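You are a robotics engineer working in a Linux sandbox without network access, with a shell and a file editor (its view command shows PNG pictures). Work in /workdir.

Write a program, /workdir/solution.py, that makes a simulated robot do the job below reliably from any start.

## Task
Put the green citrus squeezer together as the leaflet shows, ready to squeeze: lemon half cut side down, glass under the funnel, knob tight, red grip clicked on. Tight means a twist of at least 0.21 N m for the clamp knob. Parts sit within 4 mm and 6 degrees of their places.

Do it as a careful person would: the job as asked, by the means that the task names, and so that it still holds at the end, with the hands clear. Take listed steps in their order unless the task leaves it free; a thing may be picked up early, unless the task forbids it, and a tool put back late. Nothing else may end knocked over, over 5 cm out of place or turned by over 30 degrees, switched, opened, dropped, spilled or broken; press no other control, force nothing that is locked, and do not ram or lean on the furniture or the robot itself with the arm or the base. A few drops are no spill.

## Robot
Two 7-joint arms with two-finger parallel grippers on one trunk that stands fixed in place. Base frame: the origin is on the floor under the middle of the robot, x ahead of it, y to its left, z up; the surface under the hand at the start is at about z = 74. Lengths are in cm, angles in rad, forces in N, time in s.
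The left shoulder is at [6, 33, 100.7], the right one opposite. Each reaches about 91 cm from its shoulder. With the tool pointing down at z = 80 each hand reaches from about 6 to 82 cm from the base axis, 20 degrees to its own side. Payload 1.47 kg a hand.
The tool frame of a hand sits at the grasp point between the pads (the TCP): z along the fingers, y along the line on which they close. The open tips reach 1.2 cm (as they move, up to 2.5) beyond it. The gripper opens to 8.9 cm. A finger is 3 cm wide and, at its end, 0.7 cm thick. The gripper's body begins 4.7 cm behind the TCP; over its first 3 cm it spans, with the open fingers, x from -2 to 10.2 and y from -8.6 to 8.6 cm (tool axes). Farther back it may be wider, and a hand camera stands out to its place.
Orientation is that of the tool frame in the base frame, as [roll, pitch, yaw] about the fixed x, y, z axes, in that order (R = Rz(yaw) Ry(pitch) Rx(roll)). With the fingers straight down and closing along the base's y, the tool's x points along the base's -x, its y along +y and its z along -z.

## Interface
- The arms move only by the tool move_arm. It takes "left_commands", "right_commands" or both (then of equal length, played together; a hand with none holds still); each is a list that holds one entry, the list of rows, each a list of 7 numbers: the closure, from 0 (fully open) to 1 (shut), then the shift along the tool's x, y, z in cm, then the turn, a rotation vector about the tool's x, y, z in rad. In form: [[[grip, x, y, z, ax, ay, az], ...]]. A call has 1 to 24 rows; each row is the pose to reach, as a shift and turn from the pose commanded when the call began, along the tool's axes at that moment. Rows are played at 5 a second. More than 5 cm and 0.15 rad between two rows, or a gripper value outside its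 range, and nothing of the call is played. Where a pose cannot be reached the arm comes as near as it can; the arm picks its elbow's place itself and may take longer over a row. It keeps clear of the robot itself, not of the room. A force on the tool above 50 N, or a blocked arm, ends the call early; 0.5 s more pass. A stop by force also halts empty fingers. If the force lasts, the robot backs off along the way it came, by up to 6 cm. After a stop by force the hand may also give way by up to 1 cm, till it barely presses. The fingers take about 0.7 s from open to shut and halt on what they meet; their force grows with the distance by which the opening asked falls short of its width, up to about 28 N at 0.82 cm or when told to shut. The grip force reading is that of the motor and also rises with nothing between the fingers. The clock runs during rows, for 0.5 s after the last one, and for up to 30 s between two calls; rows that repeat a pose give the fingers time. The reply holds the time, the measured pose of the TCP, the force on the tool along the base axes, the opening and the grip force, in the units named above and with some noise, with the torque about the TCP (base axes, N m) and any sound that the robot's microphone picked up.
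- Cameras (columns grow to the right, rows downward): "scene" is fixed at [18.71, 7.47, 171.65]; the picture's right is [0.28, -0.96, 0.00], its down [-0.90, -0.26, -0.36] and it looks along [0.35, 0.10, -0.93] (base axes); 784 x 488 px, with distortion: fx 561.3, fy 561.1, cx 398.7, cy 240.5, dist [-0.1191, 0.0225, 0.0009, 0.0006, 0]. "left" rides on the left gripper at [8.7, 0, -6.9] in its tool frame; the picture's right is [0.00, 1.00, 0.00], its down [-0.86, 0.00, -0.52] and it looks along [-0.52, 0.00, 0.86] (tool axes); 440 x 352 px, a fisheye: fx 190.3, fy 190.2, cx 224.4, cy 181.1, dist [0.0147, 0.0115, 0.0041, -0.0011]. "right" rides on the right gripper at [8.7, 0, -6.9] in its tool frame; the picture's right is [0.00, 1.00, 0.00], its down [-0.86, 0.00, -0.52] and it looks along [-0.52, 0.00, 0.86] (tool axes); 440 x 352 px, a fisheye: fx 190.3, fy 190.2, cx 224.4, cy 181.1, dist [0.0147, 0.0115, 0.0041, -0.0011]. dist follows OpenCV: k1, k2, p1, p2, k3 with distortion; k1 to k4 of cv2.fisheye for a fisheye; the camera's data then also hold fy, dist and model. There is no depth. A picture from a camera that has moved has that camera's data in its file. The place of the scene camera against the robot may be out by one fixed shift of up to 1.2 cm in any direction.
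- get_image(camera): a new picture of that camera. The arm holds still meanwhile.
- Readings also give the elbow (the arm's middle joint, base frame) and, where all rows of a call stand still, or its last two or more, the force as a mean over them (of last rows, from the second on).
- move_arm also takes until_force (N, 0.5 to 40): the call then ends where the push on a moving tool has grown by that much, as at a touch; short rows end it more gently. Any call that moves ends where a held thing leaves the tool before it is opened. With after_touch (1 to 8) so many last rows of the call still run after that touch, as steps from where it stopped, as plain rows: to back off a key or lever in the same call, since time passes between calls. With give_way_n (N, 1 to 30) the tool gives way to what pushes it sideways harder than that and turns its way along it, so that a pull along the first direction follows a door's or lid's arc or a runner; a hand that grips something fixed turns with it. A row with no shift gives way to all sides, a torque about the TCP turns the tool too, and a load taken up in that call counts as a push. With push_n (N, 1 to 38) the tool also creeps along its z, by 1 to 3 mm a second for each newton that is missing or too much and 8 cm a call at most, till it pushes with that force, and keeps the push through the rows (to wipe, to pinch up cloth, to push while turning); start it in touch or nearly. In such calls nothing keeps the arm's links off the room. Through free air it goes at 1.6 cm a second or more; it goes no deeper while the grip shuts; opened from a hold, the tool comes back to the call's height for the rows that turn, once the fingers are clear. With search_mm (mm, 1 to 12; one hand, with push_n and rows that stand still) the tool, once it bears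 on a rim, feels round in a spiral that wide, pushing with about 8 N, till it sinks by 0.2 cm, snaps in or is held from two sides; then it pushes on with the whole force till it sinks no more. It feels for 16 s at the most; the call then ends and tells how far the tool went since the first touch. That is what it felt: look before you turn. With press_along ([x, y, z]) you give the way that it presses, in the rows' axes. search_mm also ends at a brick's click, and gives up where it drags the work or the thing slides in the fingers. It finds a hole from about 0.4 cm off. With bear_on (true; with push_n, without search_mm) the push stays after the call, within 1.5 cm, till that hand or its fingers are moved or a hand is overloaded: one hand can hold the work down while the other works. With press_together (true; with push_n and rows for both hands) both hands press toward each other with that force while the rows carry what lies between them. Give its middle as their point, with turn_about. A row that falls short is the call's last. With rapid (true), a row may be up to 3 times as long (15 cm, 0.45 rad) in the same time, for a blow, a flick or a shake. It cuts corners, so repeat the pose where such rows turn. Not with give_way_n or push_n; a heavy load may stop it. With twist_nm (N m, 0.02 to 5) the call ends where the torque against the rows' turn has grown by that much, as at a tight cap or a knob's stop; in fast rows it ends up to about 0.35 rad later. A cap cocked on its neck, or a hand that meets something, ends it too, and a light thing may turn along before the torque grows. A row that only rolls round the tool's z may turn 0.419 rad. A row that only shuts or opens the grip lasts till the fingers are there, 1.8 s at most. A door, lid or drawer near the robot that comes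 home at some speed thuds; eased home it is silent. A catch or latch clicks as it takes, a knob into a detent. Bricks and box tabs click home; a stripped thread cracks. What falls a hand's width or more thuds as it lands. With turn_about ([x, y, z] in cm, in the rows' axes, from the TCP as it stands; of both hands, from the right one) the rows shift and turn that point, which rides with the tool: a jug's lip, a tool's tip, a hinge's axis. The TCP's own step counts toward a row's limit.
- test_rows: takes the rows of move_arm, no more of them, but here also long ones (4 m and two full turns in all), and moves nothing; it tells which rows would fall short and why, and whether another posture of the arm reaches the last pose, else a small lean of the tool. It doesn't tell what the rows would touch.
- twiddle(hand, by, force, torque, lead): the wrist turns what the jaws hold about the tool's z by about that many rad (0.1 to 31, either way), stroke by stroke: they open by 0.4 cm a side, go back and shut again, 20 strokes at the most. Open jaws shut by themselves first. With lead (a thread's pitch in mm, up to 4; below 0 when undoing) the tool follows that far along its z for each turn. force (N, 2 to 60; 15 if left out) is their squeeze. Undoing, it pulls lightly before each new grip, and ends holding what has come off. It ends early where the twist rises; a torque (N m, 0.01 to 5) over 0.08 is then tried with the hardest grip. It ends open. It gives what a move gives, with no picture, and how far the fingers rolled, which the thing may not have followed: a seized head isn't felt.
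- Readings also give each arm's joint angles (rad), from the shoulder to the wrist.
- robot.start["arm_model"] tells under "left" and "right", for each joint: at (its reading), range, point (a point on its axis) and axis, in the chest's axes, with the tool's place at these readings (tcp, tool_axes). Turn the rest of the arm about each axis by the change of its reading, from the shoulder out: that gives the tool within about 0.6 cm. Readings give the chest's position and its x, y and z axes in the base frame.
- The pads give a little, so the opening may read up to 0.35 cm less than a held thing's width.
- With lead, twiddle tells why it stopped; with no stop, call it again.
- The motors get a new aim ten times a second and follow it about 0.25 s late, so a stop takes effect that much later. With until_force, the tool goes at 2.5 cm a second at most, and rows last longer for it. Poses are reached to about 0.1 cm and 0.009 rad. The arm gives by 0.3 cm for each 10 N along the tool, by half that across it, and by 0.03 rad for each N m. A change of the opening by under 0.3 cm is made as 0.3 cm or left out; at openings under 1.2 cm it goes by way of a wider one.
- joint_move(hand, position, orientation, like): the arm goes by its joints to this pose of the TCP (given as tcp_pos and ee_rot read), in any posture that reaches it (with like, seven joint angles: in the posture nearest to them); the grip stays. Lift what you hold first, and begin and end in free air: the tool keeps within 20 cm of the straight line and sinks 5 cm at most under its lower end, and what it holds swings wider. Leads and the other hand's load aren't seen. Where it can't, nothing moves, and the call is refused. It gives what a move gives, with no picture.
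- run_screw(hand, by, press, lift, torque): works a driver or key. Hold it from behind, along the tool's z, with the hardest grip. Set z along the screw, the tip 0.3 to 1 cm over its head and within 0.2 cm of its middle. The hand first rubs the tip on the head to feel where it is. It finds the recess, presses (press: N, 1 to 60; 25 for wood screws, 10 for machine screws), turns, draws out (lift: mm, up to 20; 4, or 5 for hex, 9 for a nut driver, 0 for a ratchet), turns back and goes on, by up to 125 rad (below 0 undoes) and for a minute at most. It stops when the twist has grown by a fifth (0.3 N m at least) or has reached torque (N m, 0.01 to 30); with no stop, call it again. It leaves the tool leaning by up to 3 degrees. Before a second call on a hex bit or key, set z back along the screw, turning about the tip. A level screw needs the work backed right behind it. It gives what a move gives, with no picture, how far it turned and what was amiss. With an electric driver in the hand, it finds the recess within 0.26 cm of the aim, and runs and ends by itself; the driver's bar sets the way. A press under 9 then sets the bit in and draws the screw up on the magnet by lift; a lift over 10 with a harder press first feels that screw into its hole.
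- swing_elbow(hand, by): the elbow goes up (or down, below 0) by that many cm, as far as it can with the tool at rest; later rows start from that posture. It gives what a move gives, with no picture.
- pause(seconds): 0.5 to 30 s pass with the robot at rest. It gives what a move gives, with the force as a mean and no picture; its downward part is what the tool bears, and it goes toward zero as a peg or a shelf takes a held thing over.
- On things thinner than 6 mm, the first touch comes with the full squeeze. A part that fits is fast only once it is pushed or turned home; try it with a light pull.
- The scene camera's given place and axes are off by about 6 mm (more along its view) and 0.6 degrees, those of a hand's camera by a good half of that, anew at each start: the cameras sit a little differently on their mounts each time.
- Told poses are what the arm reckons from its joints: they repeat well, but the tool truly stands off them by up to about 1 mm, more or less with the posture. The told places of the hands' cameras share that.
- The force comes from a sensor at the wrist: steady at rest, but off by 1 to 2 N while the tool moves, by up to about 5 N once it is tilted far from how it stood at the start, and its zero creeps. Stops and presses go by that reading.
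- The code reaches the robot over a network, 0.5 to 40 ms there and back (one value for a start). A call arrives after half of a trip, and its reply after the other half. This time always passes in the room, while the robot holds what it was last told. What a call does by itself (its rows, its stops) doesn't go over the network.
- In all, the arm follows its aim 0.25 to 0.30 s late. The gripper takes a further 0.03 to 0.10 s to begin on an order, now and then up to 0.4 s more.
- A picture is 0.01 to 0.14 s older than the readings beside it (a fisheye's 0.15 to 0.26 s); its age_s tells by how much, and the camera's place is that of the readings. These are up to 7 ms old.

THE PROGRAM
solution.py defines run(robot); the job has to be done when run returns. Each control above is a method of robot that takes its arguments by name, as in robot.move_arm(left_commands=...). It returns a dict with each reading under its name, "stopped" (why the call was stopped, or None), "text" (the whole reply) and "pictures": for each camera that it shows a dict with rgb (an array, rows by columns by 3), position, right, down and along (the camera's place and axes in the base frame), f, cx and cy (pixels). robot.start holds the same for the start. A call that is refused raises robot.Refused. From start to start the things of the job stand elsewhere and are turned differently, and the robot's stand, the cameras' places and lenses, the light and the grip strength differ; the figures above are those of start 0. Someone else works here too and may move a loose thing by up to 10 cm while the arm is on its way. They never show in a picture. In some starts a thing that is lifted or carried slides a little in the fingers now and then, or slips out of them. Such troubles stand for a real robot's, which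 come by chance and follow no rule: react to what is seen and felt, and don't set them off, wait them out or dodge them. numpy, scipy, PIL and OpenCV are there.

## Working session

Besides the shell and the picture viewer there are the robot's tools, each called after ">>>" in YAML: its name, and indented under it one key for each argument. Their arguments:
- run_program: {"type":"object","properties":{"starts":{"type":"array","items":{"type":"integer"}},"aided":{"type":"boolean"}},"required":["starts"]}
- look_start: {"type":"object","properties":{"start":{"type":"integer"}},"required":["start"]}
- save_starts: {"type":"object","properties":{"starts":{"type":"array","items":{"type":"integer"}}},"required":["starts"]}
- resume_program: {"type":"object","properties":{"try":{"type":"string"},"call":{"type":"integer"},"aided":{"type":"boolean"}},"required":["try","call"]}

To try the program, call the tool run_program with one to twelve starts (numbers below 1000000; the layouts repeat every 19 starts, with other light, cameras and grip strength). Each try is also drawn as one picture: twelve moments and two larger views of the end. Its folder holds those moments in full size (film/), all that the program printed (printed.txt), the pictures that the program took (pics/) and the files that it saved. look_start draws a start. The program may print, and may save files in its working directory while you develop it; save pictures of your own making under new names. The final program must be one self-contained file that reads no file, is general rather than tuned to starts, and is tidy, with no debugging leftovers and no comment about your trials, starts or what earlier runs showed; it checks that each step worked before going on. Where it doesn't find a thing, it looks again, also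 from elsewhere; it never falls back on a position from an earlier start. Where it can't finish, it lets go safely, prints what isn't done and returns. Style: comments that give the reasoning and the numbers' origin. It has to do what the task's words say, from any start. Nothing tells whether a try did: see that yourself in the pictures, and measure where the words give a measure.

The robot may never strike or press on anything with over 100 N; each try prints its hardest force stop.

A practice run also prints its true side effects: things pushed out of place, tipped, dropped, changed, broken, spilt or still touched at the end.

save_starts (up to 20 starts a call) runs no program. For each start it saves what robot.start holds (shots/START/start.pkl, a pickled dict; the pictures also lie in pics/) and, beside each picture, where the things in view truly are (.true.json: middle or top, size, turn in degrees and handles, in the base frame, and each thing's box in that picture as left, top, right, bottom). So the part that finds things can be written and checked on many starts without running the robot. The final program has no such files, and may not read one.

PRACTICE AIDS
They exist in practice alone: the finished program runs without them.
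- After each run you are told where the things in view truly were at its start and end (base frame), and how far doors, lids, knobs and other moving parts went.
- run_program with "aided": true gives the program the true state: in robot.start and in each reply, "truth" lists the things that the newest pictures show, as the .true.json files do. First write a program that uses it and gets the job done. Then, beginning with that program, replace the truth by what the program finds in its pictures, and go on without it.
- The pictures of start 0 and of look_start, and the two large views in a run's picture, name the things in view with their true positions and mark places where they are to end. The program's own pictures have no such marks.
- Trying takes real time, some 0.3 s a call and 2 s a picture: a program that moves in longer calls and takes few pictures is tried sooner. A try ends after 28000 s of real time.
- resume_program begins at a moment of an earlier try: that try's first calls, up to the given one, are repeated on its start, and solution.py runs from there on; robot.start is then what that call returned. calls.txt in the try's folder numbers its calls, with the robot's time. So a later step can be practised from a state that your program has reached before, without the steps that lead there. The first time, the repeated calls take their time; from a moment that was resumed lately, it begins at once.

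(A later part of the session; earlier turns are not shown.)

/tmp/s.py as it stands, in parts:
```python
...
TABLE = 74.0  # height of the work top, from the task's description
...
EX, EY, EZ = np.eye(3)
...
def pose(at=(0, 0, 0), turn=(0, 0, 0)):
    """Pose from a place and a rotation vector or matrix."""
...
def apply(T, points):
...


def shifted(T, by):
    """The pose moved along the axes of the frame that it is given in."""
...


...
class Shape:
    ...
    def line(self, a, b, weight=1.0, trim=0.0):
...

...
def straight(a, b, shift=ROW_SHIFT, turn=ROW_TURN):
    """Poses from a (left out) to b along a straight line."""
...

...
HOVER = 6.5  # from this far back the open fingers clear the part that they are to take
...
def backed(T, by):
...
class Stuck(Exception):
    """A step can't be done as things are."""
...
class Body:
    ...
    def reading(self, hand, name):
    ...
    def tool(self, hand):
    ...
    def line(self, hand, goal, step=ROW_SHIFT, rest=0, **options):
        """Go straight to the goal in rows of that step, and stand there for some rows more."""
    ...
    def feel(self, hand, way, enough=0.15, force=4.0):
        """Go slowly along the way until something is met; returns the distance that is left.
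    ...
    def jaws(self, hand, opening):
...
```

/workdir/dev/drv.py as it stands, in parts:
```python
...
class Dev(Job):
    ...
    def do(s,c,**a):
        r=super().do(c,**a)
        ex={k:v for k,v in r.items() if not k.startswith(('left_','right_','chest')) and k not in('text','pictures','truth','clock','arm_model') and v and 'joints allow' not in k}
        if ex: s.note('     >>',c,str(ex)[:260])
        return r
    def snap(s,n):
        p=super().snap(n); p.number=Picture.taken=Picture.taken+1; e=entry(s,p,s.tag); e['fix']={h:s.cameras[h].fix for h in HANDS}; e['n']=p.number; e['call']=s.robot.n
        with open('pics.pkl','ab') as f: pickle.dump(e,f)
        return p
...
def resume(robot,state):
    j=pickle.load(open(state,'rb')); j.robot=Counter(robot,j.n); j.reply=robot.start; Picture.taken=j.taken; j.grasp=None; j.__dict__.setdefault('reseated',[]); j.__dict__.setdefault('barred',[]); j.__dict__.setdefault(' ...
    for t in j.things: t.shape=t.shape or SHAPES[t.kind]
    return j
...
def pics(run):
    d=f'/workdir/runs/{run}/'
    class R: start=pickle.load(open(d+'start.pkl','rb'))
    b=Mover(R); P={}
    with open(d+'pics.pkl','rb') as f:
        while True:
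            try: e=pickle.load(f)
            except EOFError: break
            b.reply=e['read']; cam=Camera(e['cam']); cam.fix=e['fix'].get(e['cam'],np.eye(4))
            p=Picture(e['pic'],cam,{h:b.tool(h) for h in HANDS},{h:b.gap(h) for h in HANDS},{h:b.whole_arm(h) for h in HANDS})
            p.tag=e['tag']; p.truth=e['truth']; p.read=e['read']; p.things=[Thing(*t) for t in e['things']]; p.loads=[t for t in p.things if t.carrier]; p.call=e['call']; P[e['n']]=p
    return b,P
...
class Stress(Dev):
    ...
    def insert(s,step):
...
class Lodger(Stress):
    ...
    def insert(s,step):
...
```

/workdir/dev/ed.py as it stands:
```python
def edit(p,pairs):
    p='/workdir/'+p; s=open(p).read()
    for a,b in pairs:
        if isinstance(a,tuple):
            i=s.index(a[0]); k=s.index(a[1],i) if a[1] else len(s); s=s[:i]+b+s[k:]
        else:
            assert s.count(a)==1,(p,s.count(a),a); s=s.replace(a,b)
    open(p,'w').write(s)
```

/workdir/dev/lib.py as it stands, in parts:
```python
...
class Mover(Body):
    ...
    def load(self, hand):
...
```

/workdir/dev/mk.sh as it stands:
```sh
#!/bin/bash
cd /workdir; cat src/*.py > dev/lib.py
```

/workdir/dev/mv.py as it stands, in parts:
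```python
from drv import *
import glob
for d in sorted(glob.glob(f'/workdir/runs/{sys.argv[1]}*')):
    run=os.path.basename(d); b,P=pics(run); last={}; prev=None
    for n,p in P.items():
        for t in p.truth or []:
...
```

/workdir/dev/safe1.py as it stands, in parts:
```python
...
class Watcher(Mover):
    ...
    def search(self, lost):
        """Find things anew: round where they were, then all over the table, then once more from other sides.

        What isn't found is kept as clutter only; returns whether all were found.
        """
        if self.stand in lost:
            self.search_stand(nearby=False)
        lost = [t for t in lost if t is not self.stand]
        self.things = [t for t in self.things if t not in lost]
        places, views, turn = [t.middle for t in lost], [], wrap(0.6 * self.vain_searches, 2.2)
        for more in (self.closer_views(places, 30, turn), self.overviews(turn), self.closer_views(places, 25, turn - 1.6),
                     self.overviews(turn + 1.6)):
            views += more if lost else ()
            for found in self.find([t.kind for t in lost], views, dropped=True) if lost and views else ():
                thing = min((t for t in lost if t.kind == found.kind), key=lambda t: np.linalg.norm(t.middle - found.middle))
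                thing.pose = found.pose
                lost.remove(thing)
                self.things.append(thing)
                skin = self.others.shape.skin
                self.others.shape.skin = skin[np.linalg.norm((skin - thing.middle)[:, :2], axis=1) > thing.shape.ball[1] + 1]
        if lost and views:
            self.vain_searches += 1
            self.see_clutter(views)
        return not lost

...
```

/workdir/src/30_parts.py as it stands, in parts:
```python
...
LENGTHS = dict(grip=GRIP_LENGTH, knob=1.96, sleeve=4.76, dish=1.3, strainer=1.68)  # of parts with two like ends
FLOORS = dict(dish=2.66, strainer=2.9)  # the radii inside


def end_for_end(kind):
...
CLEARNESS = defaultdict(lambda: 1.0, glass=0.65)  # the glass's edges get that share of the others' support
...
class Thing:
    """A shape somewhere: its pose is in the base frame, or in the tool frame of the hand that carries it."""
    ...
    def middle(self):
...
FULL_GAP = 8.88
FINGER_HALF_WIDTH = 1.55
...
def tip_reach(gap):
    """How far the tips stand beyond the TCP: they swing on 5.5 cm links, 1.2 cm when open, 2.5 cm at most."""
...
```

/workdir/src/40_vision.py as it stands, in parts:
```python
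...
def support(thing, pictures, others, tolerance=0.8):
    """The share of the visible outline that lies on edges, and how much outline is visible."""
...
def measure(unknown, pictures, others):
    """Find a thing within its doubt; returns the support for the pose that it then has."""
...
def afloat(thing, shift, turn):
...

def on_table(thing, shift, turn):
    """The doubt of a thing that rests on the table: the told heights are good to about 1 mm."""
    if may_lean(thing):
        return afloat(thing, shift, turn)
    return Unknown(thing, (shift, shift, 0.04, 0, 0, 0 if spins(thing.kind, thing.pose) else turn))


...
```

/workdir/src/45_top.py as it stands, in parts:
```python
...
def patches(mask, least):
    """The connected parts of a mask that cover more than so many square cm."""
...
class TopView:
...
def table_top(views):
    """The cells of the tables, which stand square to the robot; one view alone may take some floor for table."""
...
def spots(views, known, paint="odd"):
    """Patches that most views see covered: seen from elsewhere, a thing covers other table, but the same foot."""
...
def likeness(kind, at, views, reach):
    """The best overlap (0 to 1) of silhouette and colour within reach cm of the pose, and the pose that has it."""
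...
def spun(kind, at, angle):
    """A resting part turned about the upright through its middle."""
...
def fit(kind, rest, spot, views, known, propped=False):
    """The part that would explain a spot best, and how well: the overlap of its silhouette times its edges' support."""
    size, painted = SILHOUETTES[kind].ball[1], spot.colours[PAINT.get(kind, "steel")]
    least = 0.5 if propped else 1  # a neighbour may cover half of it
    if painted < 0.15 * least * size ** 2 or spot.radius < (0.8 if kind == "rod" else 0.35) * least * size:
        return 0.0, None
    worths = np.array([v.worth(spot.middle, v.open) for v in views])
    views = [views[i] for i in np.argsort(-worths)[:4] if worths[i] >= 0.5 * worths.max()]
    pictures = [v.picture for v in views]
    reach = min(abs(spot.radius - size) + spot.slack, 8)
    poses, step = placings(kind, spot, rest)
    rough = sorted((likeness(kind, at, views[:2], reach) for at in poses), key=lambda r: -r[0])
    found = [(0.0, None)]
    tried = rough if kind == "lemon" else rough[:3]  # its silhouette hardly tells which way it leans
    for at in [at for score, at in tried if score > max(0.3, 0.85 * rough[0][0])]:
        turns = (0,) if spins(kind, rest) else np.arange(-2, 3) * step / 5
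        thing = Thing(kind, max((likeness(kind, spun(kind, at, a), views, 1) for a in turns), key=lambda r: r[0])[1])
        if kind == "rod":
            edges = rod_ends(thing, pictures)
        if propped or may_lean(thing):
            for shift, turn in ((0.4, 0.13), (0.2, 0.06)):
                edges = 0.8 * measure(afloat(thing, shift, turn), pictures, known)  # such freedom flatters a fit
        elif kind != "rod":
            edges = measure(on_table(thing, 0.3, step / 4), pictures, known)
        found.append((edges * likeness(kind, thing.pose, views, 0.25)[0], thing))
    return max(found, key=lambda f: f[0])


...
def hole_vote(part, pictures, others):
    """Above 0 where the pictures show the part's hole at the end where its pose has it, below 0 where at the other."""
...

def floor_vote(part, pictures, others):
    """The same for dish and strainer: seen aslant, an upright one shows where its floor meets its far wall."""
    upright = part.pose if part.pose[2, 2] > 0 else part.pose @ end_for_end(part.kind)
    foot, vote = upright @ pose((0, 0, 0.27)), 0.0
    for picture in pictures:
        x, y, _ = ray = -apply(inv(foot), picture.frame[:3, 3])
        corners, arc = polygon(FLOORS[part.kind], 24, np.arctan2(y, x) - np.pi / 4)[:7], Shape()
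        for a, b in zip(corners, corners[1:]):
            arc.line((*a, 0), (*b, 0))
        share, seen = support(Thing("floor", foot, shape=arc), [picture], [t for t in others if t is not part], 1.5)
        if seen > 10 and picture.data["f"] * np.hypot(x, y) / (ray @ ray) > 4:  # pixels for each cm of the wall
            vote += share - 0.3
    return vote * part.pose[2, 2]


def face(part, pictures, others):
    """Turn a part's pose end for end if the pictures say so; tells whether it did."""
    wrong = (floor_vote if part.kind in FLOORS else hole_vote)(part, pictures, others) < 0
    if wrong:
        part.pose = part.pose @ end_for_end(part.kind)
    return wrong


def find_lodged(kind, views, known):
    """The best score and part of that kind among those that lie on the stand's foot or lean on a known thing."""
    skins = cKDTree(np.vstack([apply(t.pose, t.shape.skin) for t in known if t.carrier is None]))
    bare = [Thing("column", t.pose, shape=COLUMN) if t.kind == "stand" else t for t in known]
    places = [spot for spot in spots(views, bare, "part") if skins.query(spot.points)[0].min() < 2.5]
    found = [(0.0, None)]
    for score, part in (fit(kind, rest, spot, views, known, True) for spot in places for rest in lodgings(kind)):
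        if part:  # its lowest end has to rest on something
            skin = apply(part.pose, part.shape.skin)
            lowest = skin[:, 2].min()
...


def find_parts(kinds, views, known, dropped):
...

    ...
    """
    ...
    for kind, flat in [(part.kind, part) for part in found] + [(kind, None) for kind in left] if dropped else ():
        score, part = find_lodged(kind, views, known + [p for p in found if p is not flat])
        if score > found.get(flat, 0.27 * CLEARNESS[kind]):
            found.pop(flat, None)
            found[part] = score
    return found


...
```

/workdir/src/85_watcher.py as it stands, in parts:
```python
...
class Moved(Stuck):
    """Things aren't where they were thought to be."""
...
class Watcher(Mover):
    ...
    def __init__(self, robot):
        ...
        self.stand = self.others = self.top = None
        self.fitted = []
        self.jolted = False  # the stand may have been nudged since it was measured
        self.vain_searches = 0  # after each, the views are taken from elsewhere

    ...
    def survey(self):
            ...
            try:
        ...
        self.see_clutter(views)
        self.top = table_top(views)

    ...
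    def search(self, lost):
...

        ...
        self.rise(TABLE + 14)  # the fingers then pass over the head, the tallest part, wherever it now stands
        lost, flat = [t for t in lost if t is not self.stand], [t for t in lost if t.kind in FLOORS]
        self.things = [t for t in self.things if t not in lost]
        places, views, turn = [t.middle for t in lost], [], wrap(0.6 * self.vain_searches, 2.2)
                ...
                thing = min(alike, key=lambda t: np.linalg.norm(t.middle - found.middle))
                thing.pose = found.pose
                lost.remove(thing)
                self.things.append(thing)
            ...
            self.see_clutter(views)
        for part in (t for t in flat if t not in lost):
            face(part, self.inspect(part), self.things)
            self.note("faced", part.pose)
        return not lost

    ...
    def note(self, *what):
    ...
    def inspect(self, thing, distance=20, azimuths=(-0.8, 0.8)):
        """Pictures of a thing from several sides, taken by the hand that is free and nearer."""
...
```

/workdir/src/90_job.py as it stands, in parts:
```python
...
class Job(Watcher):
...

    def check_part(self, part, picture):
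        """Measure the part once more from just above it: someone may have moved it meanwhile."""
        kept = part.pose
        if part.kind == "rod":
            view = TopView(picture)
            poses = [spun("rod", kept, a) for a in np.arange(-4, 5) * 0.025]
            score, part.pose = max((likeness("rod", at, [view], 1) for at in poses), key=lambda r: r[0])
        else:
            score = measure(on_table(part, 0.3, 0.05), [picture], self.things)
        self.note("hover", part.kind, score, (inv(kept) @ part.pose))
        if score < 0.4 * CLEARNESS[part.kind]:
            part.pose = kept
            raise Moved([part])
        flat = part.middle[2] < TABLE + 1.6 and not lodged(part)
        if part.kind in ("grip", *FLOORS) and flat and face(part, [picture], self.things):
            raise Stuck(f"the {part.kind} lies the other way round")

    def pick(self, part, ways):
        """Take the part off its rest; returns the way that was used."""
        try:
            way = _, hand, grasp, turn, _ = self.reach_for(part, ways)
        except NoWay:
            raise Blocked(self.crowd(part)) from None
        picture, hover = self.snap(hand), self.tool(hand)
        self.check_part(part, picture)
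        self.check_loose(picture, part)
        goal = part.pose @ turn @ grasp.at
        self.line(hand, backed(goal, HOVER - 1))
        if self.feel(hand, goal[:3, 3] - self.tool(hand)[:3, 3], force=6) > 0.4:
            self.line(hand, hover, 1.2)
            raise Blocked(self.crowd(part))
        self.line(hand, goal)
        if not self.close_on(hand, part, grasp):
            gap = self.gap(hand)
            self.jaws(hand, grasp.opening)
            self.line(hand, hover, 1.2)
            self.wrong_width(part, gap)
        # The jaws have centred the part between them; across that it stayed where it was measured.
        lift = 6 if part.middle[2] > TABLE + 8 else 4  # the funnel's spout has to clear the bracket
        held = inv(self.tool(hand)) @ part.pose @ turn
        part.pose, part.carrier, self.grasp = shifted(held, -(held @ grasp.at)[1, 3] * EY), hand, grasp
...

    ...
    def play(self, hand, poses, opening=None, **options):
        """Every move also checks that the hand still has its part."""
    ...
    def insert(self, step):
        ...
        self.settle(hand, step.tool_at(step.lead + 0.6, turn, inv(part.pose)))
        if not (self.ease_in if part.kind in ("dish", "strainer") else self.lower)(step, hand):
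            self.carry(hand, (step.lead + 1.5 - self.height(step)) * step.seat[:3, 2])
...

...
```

```bash
cd /workdir && python3 - <<'E'
import sys; sys.path.insert(0,'dev')
from ed import edit
edit('dev/drv.py',[("and 'joints allow' not in k}","and 'joints allow' not in k and 'so far' not in k}"),
("with open('pics.pkl','ab') as f: pickle.dump(e,f)","with open('pics%s.pkl'%('_%02d'%(p.number//70) if p.number>=70 else ''),'ab') as f: pickle.dump(e,f)"),
("""    with open(d+'pics.pkl','rb') as f:
        while True:
            try: e=pickle.load(f)""","""    import glob
    for f in [open(x,'rb') for x in sorted(glob.glob(d+'pics*.pkl'))]:
        while True:
            try: e=pickle.load(f)""")])
E
N=runs/082_start205/notes.txt; grep -v "so far': '1, the hardest at 50 N'}$" $N | grep -v "near " | awk '($1>=529 && $1<=602) || ($1>=665 && $1<=752)' | cut -c1-150; echo ...; grep -v "so far\|near " $N | awk '$1>=900 && $1<=1030' | grep -E "DROP|LIES|TROUBLE|closed|seated|hover|lowered|SLID|reach" | cut -c1-140; echo ...; grep -E "DROP grip|LIES grip" $N | head -3
```

```text
 529 p127   1537 faced [54.03 -16.37 75.67 | -180.0 -0.0 -0.0]
 529 p127   1537    LIES strainer [-1.66 15.19 1.95] 23
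 529 p127   1537 == state drop5 call 529 cpu 182
 537 p129   1563 host funnel 2 0.64 [-0.04 0.06 0.02 | -2.4 1.3 -0.0]
 539 p129   1572 reach strainer right 16 8 [58.74 -21.09 79.86] tilt 59.82 cost 121.22
 540 p130   1572 hover strainer 0.50 [-0.38 -0.11 -0.02 | 0.0 -0.0 0.0]
 540 p130   1572        true-mine [-0.15 0.16 1.15] yaw -165.0 tilt 23
 540 p130   1572 TROUBLE the strainer lies the other way round None []
 540 p130   1572    LIES strainer [-1.66 15.19 1.95] 23
 548 p132   1602 host funnel 2 0.66 [-0.06 -0.01 0.01 | -0.0 0.2 -0.0]
 552 p132   1621 reach strainer left 6 16 [52.88 -14.84 83.54] tilt 11.92 cost 1.39
 553 p133   1621 hover strainer 0.39 [0.65 -0.55 -0.01 | -0.0 -0.0 -0.0]
 553 p133   1621        true-mine [-0.15 0.16 1.15] yaw -165.0 tilt 23
 553 p133   1621 TROUBLE the strainer not where expected None []
 573 p139   1692 faced [53.43 -16.23 76.61 | -31.9 160.3 -6.0]
 573 p139   1692    LIES strainer [-1.66 15.19 1.95] 23
 581 p141   1718 host funnel 2 0.68 [0.00 0.04 0.01 | 0.1 -0.1 -0.0]
 582 p141   1724 reach strainer right 16 8 [57.31 -20.23 82.29] tilt 46.77 cost 122.01
 583 p142   1724 hover strainer 0.55 [0.04 -0.07 0.00 | 0.2 0.1 0.7]
 583 p142   1724        true-mine [-0.16 0.22 0.19] yaw -165.0 tilt 23
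 587 p142   1733 closed strainer 6.37 27.50
 591 p144   1736 hold 20.72 26.33 [0.12 -0.00 -0.08 | 0.0 -1.3 0.0] [0.08 -0.00 -0.10]
 591 p144   1736        true-mine [-0.20 0.12 0.16] yaw -165.0 tilt 23
 595 p144   1757      >> move_arm {'stopped': "stopped in row 13 (right hand): the force on the tool changed by as much as was asked; the commanded po
 596 p144   1758      >> move_arm {'stopped': "stopped in row 3 (right hand): the force on the tool changed by as much as was asked; the commanded pos
 601 p144   1776 reach strainer right 6 16 [53.11 -44.93 83.35] tilt 11.92 cost 1.28
 602 p145   1776 hover strainer 0.33 [0.26 -0.57 0.06 | -0.0 -0.0 0.0]
 602 p145   1776        true-mine [0.40 -0.60 -0.04] yaw 138.0 tilt 180
 602 p145   1776 TROUBLE the strainer not where expected None []
 665 p165   1976    LIES strainer [-29.98 26.58 0.75] 180
 673 p167   2014 SHOVED knob 0.52 [0.15 -0.06 0.01]
 735 p185   2229 faced [52.65 -46.56 74.01 | 0.0 -0.0 0.0]
 742 p187   2253 host funnel 2 0.66 [0.01 0.01 0.00 | -0.1 0.1 0.0]
 746 p187   2271 reach strainer right 6 16 [54.08 -45.71 83.42] tilt 11.92 cost 1.28
 747 p188   2271 hover strainer 0.41 [-0.10 0.06 0.07 | 0.0 -0.0 0.0]
 747 p188   2271        true-mine [-0.15 -0.10 -0.11] yaw 138.0 tilt 180
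 751 p188   2279      >> move_arm {'stopped': 'stopped in row 1 (right hand): the force on the tool passed its limit at 50 N (the readings are from af
 751 p188   2279 closed strainer 6.23 28.70
...
 901 p214   2635    LIES lemon [-9.38 -2.96 2.25] 19
 903 p214   2673 reach lemon right 0 8 [71.47 -21.80 82.26] tilt 34.42 cost 50.16
 904 p215   2673 hover lemon 0.82 [0.14 -0.07 0.08 | -0.0 0.0 0.0]
 915 p215   2688 closed lemon 4.64 11.10
 927 p217   2719 reach lemon right 0 8 [49.96 -7.99 82.91] tilt 0.09 cost 1.47
 928 p218   2719 hover lemon 0.86 [0.09 -0.21 -0.02 | -0.0 -0.0 0.0]
 937 p218   2732 closed lemon 4.79 8.50
 947 p221   2748 lowered 1.48 [0.50 0.90 -1.00]
 950 p222   2751 seated 1 0.53 [-0.16 0.54 0.10] 0.00
 956 p224   2770 seated 3 0.30 [-0.30 0.81 0.08] 0.00
1022 p244   2970 reach sleeve left 0 16 [52.15 28.65 83.91] tilt 37.99 cost 0.21
1023 p245   2970 hover sleeve 0.84 [-0.03 0.04 0.06 | 0.0 -0.0 0.0]
1027 p245   2978 closed sleeve 2.88 27.70
...
1553 p363   4127    LIES grip [-16.04 -17.19 -72.87] 90
1553 p363   4127    LIES grip [-16.04 -17.19 -72.87] 90
1553 p363   4127    LIES grip [-16.04 -17.19 -72.87] 90
```

```bash
cd /workdir && N=runs/082_start205/notes.txt; grep -v "so far': '1, the hardest at 50 N'}$" $N | grep -v "near " | awk '($1>=858 && $1<=875) ||($1>=927 && $1<=1022)' | cut -c1-170; grep -h -A1 "lowered 1\.[3-6]" runs/0[5-8]*/notes.txt | grep seated | awk '{print $6,$7,$8,$9}' | tr '\n' ';'
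```

```text
 862 p207   2515 seated 3 0.50 [-0.12 0.21 0.19] 2.90
 862 p207   2515        true-mine [-0.12 0.11 0.06] yaw -117.0 tilt 178 | stand true-mine [-0.02 -0.07 -0.27] yaw -160.0 tilt 0
 862 p207   2515 == state 6 call 862 cpu 278
 866 p207   2536 reach lemon right 0 8 [47.45 -1.93 82.89] tilt 0.24 cost 1.48
 867 p208   2536 hover lemon 0.86 [-0.02 -0.09 -0.02 | -0.0 -0.0 -0.0]
 867 p208   2536        true-mine [-0.03 0.12 0.21] yaw -3.0 tilt 0
 927 p217   2719 reach lemon right 0 8 [49.96 -7.99 82.91] tilt 0.09 cost 1.47
 928 p218   2719 hover lemon 0.86 [0.09 -0.21 -0.02 | -0.0 -0.0 0.0]
 928 p218   2719        true-mine [-0.09 0.11 0.23] yaw -71.0 tilt 0
 937 p218   2732 closed lemon 4.79 8.50
 941 p220   2735 hold 43.84 46.71 [0.03 -0.00 0.02 | 0.0 -2.3 0.0] [-0.01 -0.00 0.02]
 941 p220   2735        true-mine [-0.01 0.08 0.19] yaw -71.0 tilt 0
 944 p221   2745 hold 34.37 40.83 [0.07 -0.00 0.03 | -0.0 -2.4 -0.0] [0.03 -0.00 0.02]
 944 p221   2745        true-mine [-0.02 -0.09 0.20] yaw 84.0 tilt 0
 944 p221   2745 stand 0.57 0.67 262.16 [-0.03 -0.04 0.01]
 947 p221   2748 lowered 1.48 [0.50 0.90 -1.00]
 950 p222   2751 seated 1 0.53 [-0.16 0.54 0.10] 0.00
 956 p224   2770 seated 3 0.30 [-0.30 0.81 0.08] 0.00
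1019 p244   2952        true-mine [2.99 5.30 -10.69] yaw -145.0 tilt 149 | stand true-mine [-0.02 -0.07 -0.27] yaw -160.0 tilt 0
1019 p244   2952 == state 7 call 1019 cpu 367
1022 p244   2970 reach sleeve left 0 16 [52.15 28.65 83.91] tilt 37.99 cost 0.21
0.72 [-0.09 0.08 0.10];0.74 [-0.16 0.08 0.07];0.61 [0.11 0.10 0.08];0.73 [0.08 -0.11 0.11];0.65 [0.16 -0.03 0.13];0.74 [0.05 -0.00 0.18];0.80 [-0.07 0.01 0.07];0.65 [0.15 -0.03 0.16];0.69 [-0.10 0.09 0.04];0.59 [-0.12 -0.11 0.06];0.70 [0.02 -0.05 0.08];0.67 [0.05 -0.04 0.09];0.70 [-0.07 0.03 0.10];0.69 [-0.06 -0.11 0.04];0.79 [0.02 0.07 0.05];0.70 [0.02 -0.02 0.12];0.74 [0.02 -0.15 0.05];0.76 [-0.02 0.15 0.05];0.69 [0.16 -0.24 0.15];0.72 [0.03 -0.10 0.07];0.66 [0.06 0.03 0.07];0.73 [0.02 -0.10 0.11];0.68 [0.11 0.15 0.05];0.70 [-0.00 0.10 0.15];0.67 [0.03 -0.05 0.14];0.78 [-0.12 0.04 0.11];0.56 [0.03 -0.04 0.14];0.85 [-0.11 0.03 0.10];0.69 [0.17 -0.08 0.12];
```

```bash
cd /workdir && python3 - <<'E'
import sys; sys.path.insert(0,'dev')
from ed import edit
s=open('src/45_top.py').read()
a=s.index('def floor_vote('); b=s.index('def face(')
open('src/45_top.py','w').write(s[:a]+s[b:])
edit('src/45_top.py',[
("wrong = (floor_vote if part.kind in FLOORS else hole_vote)(part, pictures, others) < 0","wrong = hole_vote(part, pictures, others) < 0"),
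("""    places = [spot for spot in spots(views, bare, "part") if skins.query(spot.points)[0].min() < 2.5]
""","""    places = [spot for spot in spots(views, bare, "part")
              if skins.query(spot.points)[0].min() < 2.5 or kind == "lemon"]  # it also stays on any bump of its rind
"""),
("""        score, part = find_lodged(kind, views, known + [p for p in found if p is not flat])
        if score > found.get(flat, 0.27 * CLEARNESS[kind]):
            found.pop(flat, None)
""","""        others, pictures = known + [p for p in found if p is not flat], [view.picture for view in views]
        score, part = find_lodged(kind, views, others)
        to_beat = 1.2 * support(flat, pictures, others)[0] if flat else 0.45 * CLEARNESS[kind]
        if score > 0.25 * CLEARNESS[kind] and support(part, pictures, others)[0] > to_beat:
            found.pop(flat, None)
"""),
])
edit('src/30_parts.py',[("FLOORS = dict(dish=2.66, strainer=2.9)  # the radii inside\n","PANS = (\"dish\", \"strainer\")  # these look much the same either way up\n")])
edit('src/85_watcher.py',[
("""        lost, flat = [t for t in lost if t is not self.stand], [t for t in lost if t.kind in FLOORS]
""","""        lost = [t for t in lost if t is not self.stand]
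        self.strayed += lost
"""),
("""                thing.pose = found.pose
""","""                upended = found.kind in PANS and found.pose[2, 2] < 0  # only a touch is trusted with that
                thing.pose = found.pose @ end_for_end(found.kind) if upended else found.pose
"""),
("""        for part in (t for t in flat if t not in lost):
            face(part, self.inspect(part), self.things)
            self.note("faced", part.pose)
""",""),
("""        self.fitted = []
""","""        self.fitted, self.strayed = [], []  # the parts that are in place, and those that have had to be searched for
"""),
("self.top = table_top(views)","self.top = max(patches(table_top(views), 0), key=np.sum)"),
])
s=open('src/90_job.py').read()
a=s.index('    def check_part('); b=s.index('    def pick(')
s=s[:a]+'''    def check_part(self, part, picture):
        """Measure the part once more from just above it: someone may have moved it meanwhile."""
        others, found = [t for t in self.things if t is not part], []
        if part.kind == "rod":
            view = TopView(picture)
            found = [likeness("rod", spun("rod", part.pose, a), [view], 1) for a in np.arange(-4, 5) * 0.025]
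        else:
            for flip in [np.eye(4)] + ([end_for_end(part.kind)] if part.kind in PANS and part in self.strayed else []):
                seen = Thing(part.kind, part.pose @ flip)
                found.append((measure(on_table(seen, 0.3, 0.05), [picture], others), seen.pose @ flip))
        score, at = max(found, key=lambda f: f[0])
        self.note("hover", part.kind, score, (inv(part.pose) @ at), np.array([f[0] for f in found[:2]]))
        if part.kind != "rod" and part in self.strayed:
            seen = Thing(part.kind, at)
            if measure_afloat(seen, [picture], others) > max(1.25 * score, 0.5 * CLEARNESS[part.kind]):
                self.note("afloat", support(seen, [picture], others)[0], inv(part.pose) @ seen.pose)
                part.pose = seen.pose
                raise Stuck(f"the {part.kind} leans otherwise than it seemed")
        if score < 0.4 * CLEARNESS[part.kind]:
            raise Moved([part])
        part.pose = at
        if part.kind == "grip" and face(part, [picture], self.things):
            raise Stuck("the grip lies the other way round")

    def check_way_up(self, part, hand, goal):
        """Feel in the middle of dish or strainer with the shut fingers: upright, it is empty down to 3 mm."""
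        hover, opening = self.tool(hand), (1 - self.closure[hand]) * FULL_GAP
        lowest = apply(goal, [(x, 0, tip_reach(0)) for x in (FINGER_HALF_WIDTH, -FINGER_HALF_WIDTH)])[:, 2].min()
        over = shifted(goal, (TABLE + 2.3 - lowest) * EZ)
        self.jaws(hand, 0)
        self.line(hand, over, 1.2, rest=2)
        upright = self.feel(hand, -1.7 * EZ, 0.3) < 0.3
        self.note("felt", upright, self.tool(hand)[2, 3] - over[2, 3], self.reading(hand, "contact_force"))
        self.play(hand, [over, over] + straight(over, hover, 1.2))
        self.jaws(hand, opening)
        if upright != (part.pose[2, 2] > 0):
            part.pose = part.pose @ end_for_end(part.kind)
            raise Stuck(f"the {part.kind} lies the other way up")

'''+s[b:]
open('src/90_job.py','w').write(s)
edit('src/90_job.py',[
("""        goal = part.pose @ turn @ grasp.at
        self.line(hand, backed(goal, HOVER - 1))
""","""        goal = part.pose @ turn @ grasp.at
        if part.kind in PANS and part in self.strayed and part.middle[2] < TABLE + 1 and grasp.width > 5:
            self.check_way_up(part, hand, goal)
        self.line(hand, backed(goal, HOVER - 1))
"""),
("""part.kind in ("dish", "strainer") else self.lower""","""part.kind in PANS else self.lower"""),
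])
edit('src/45_top.py',[("""            for shift, turn in ((0.4, 0.13), (0.2, 0.06)):
                edges = 0.8 * measure(afloat(thing, shift, turn), pictures, known)  # such freedom flatters a fit
""","""            edges = 0.8 * measure_afloat(thing, pictures, known)  # such freedom flatters a fit
""")])
edit('src/40_vision.py',[("""def on_table(thing""","""def measure_afloat(thing, pictures, others):
    \"\"\"Find a thing whose height and lean are in doubt too.\"\"\"
    measure(afloat(thing, 0.4, 0.13), pictures, others)
    return measure(afloat(thing, 0.2, 0.06), pictures, others)


def on_table(thing""")])
edit('dev/drv.py',[("j.__dict__.setdefault('barred',[]);","j.__dict__.setdefault('barred',[]); j.__dict__.setdefault('strayed',[]);")])
E
grep -n FLOORS src/*.py; dev/mk.sh; python3 dev/build.py /tmp/s.py; python3 dev/lint.py /tmp/s.py; export OMP_NUM_THREADS=1 OPENBLAS_NUM_THREADS=1; python3 dev/m1.py '081_*' | grep -v SHOVED; ls runs/079_start14[246]/pics.pkl; grep "== state drop" runs/082_start20[14]/notes.txt
```

```text
2736 lines 120
attrs set()
200 lemon 4 z 2.8 41 | ['0.66 e0.85 [0.16 -0.05 0.17] tilt 43'] cpu 16
200 bracket 4 z 2.6 5 | ['0.35 e0.71 [0.09 0.09 0.02] tilt 3'] cpu 4
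200 dish 4 z 1.5 18 | ['0.54 e0.70 [0.05 0.05 -0.22] tilt 18'] cpu 4
200 funnel 4 z 3.6 0 | ['0.47 e0.59 [0.06 0.06 -0.26] tilt 0'] cpu 5
200 strainer 4 z 2.1 26 | ['0.43 e0.71 [0.05 0.02 -0.23] tilt 27'] cpu 5
200 head 4 z 4.1 0 | ['0.58 e0.60 [0.07 0.13 0.03] tilt 0'] cpu 10
203 lemon 4 z 2.7 33 | ['0.63 e0.80 [-0.01 0.93 0.09] tilt 30'] cpu 18
203 funnel 4 z 2.4 53 | ['0.43 e0.43 [-0.05 -0.11 0.07] tilt 53'] cpu 10
203 bracket 4 z 1.5 11 | ['0.46 e0.66 [0.04 -0.07 -0.03] tilt 11'] cpu 4
203 grip 4 z 2.6 90 | ['0.56 e0.71 [-0.05 -0.13 -0.12] tilt 89'] cpu 1
203 rod 4 z 0.7 92 | ['0.34 e0.46 [-0.06 0.06 0.02] tilt 89'] cpu 2
runs/082_start201/notes.txt:  93 p27     288 == state drop0 call 93 cpu 51
runs/082_start201/notes.txt: 162 p42     444 == state drop1 call 162 cpu 65
runs/082_start201/notes.txt: 229 p55     601 == state drop2 call 229 cpu 76
runs/082_start201/notes.txt: 279 p64     718 == state drop3 call 279 cpu 81
runs/082_start201/notes.txt: 320 p72     817 == state drop3 call 320 cpu 96
runs/082_start204/notes.txt:  83 p25     248 == state drop0 call 83 cpu 50
runs/082_start204/notes.txt: 150 p38     404 == state drop1 call 150 cpu 64
runs/082_start204/notes.txt: 234 p58     593 == state drop2 call 234 cpu 76
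runs/082_start204/notes.txt: 285 p68     728 == state drop3 call 285 cpu 84
runs/082_start204/notes.txt: 341 p81     868 == state drop4 call 341 cpu 95
runs/082_start204/notes.txt: 426 p102   1089 == state drop5 call 426 cpu 117
runs/082_start204/notes.txt: 521 p121   1318 == state drop6 call 521 cpu 130ls: cannot access 'runs/079_start14[246]/pics.pkl': No such file or directory
```

```bash
cd /workdir && ls && ls dev && ls runs | tail -20 && wc -l src/*.py && cat dev/mklodge.sh && df -h /workdir | tail -1
```

```text
dev
pics
runs
shots
solution.py
src
start0
tr.py
v
__pycache__
a.txt
aid.py
b.txt
b1.py
build.py
c1.py
cal0.pkl
cal1.pkl
cal2a.pkl
cal2b.pkl
dish.pkl
drv.py
e1.py
e2.py
e3.py
e4.py
ed.py
ev.py
f1.py
f2.py
g1.py
g2.py
g3.py
g4.py
g5.py
h1.py
h2.py
h3.py
id_a.pkl
id_b.pkl
k1.py
k2.py
k3.py
k4.py
k5.py
k6.py
k7.py
k8.py
k9.py
kin.py
l1.py
l2.py
l3.py
lemon.pkl
lib.py
lib0.py
lib1.py
lint.py
m1.py
m2.py
m3.py
m4.py
m5.py
m6.py
mk.sh
mkcups.sh
mkhead.sh
mklemon.sh
mklodge.sh
mkstress.sh
mont.png
mont.py
mount0.pkl
mv.py
n.sh
ov.py
p1.py
par4.pkl
proto.py
q1.py
q2.py
q3.py
r1.py
r2.py
rec.py
res.sh
s1.py
s2.py
safe1.py
safe2.py
safe3.py
safe4.py
shape_dev.py
src_before_lodge
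stub.py
t1.py
t2.py
t3.py
t4.py
t5.py
t6.py
t7.py
t8.py
tc_a.pkl
tc_b.pkl
u1.py
u10.py
u2.py
u3.py
u4.py
u5.py
u6.py
u7.py
u8.py
u9.py
v1.py
vt.py
w1.py
w2.py
w3.py
w4.py
w5.py
w6.py
w7.py
x1.py
x2.py
x3.py
y1.py
y2.py
y3.py
y4.py
078_start140
078_start141
079_start142
079_start143
079_start144
079_start145
079_start146
079_start147
080_start200
080_start201
080_start202
080_start203
080_start204
080_start205
081_start200
081_start203
082_start201
082_start202
082_start204
082_start205
    89 src/10_geom.py
   183 src/20_shape.py
   263 src/30_parts.py
   274 src/40_vision.py
   376 src/45_top.py
   215 src/50_arm.py
   216 src/55_grasps.py
    99 src/60_body.py
   139 src/80_mover.py
   280 src/85_watcher.py
   627 src/90_job.py
  2761 total
#!/bin/bash
cd /workdir; dev/mk.sh
cat > solution.py <<EOT
import os
os.environ['OMP_NUM_THREADS']=os.environ['OPENBLAS_NUM_THREADS']='1'
import sys; sys.path.insert(0,'/workdir/dev')
from drv import *
def run(robot): lodge(robot,$1)
EOT
/dev/vda        252G  3.3G   78G   4% /
```

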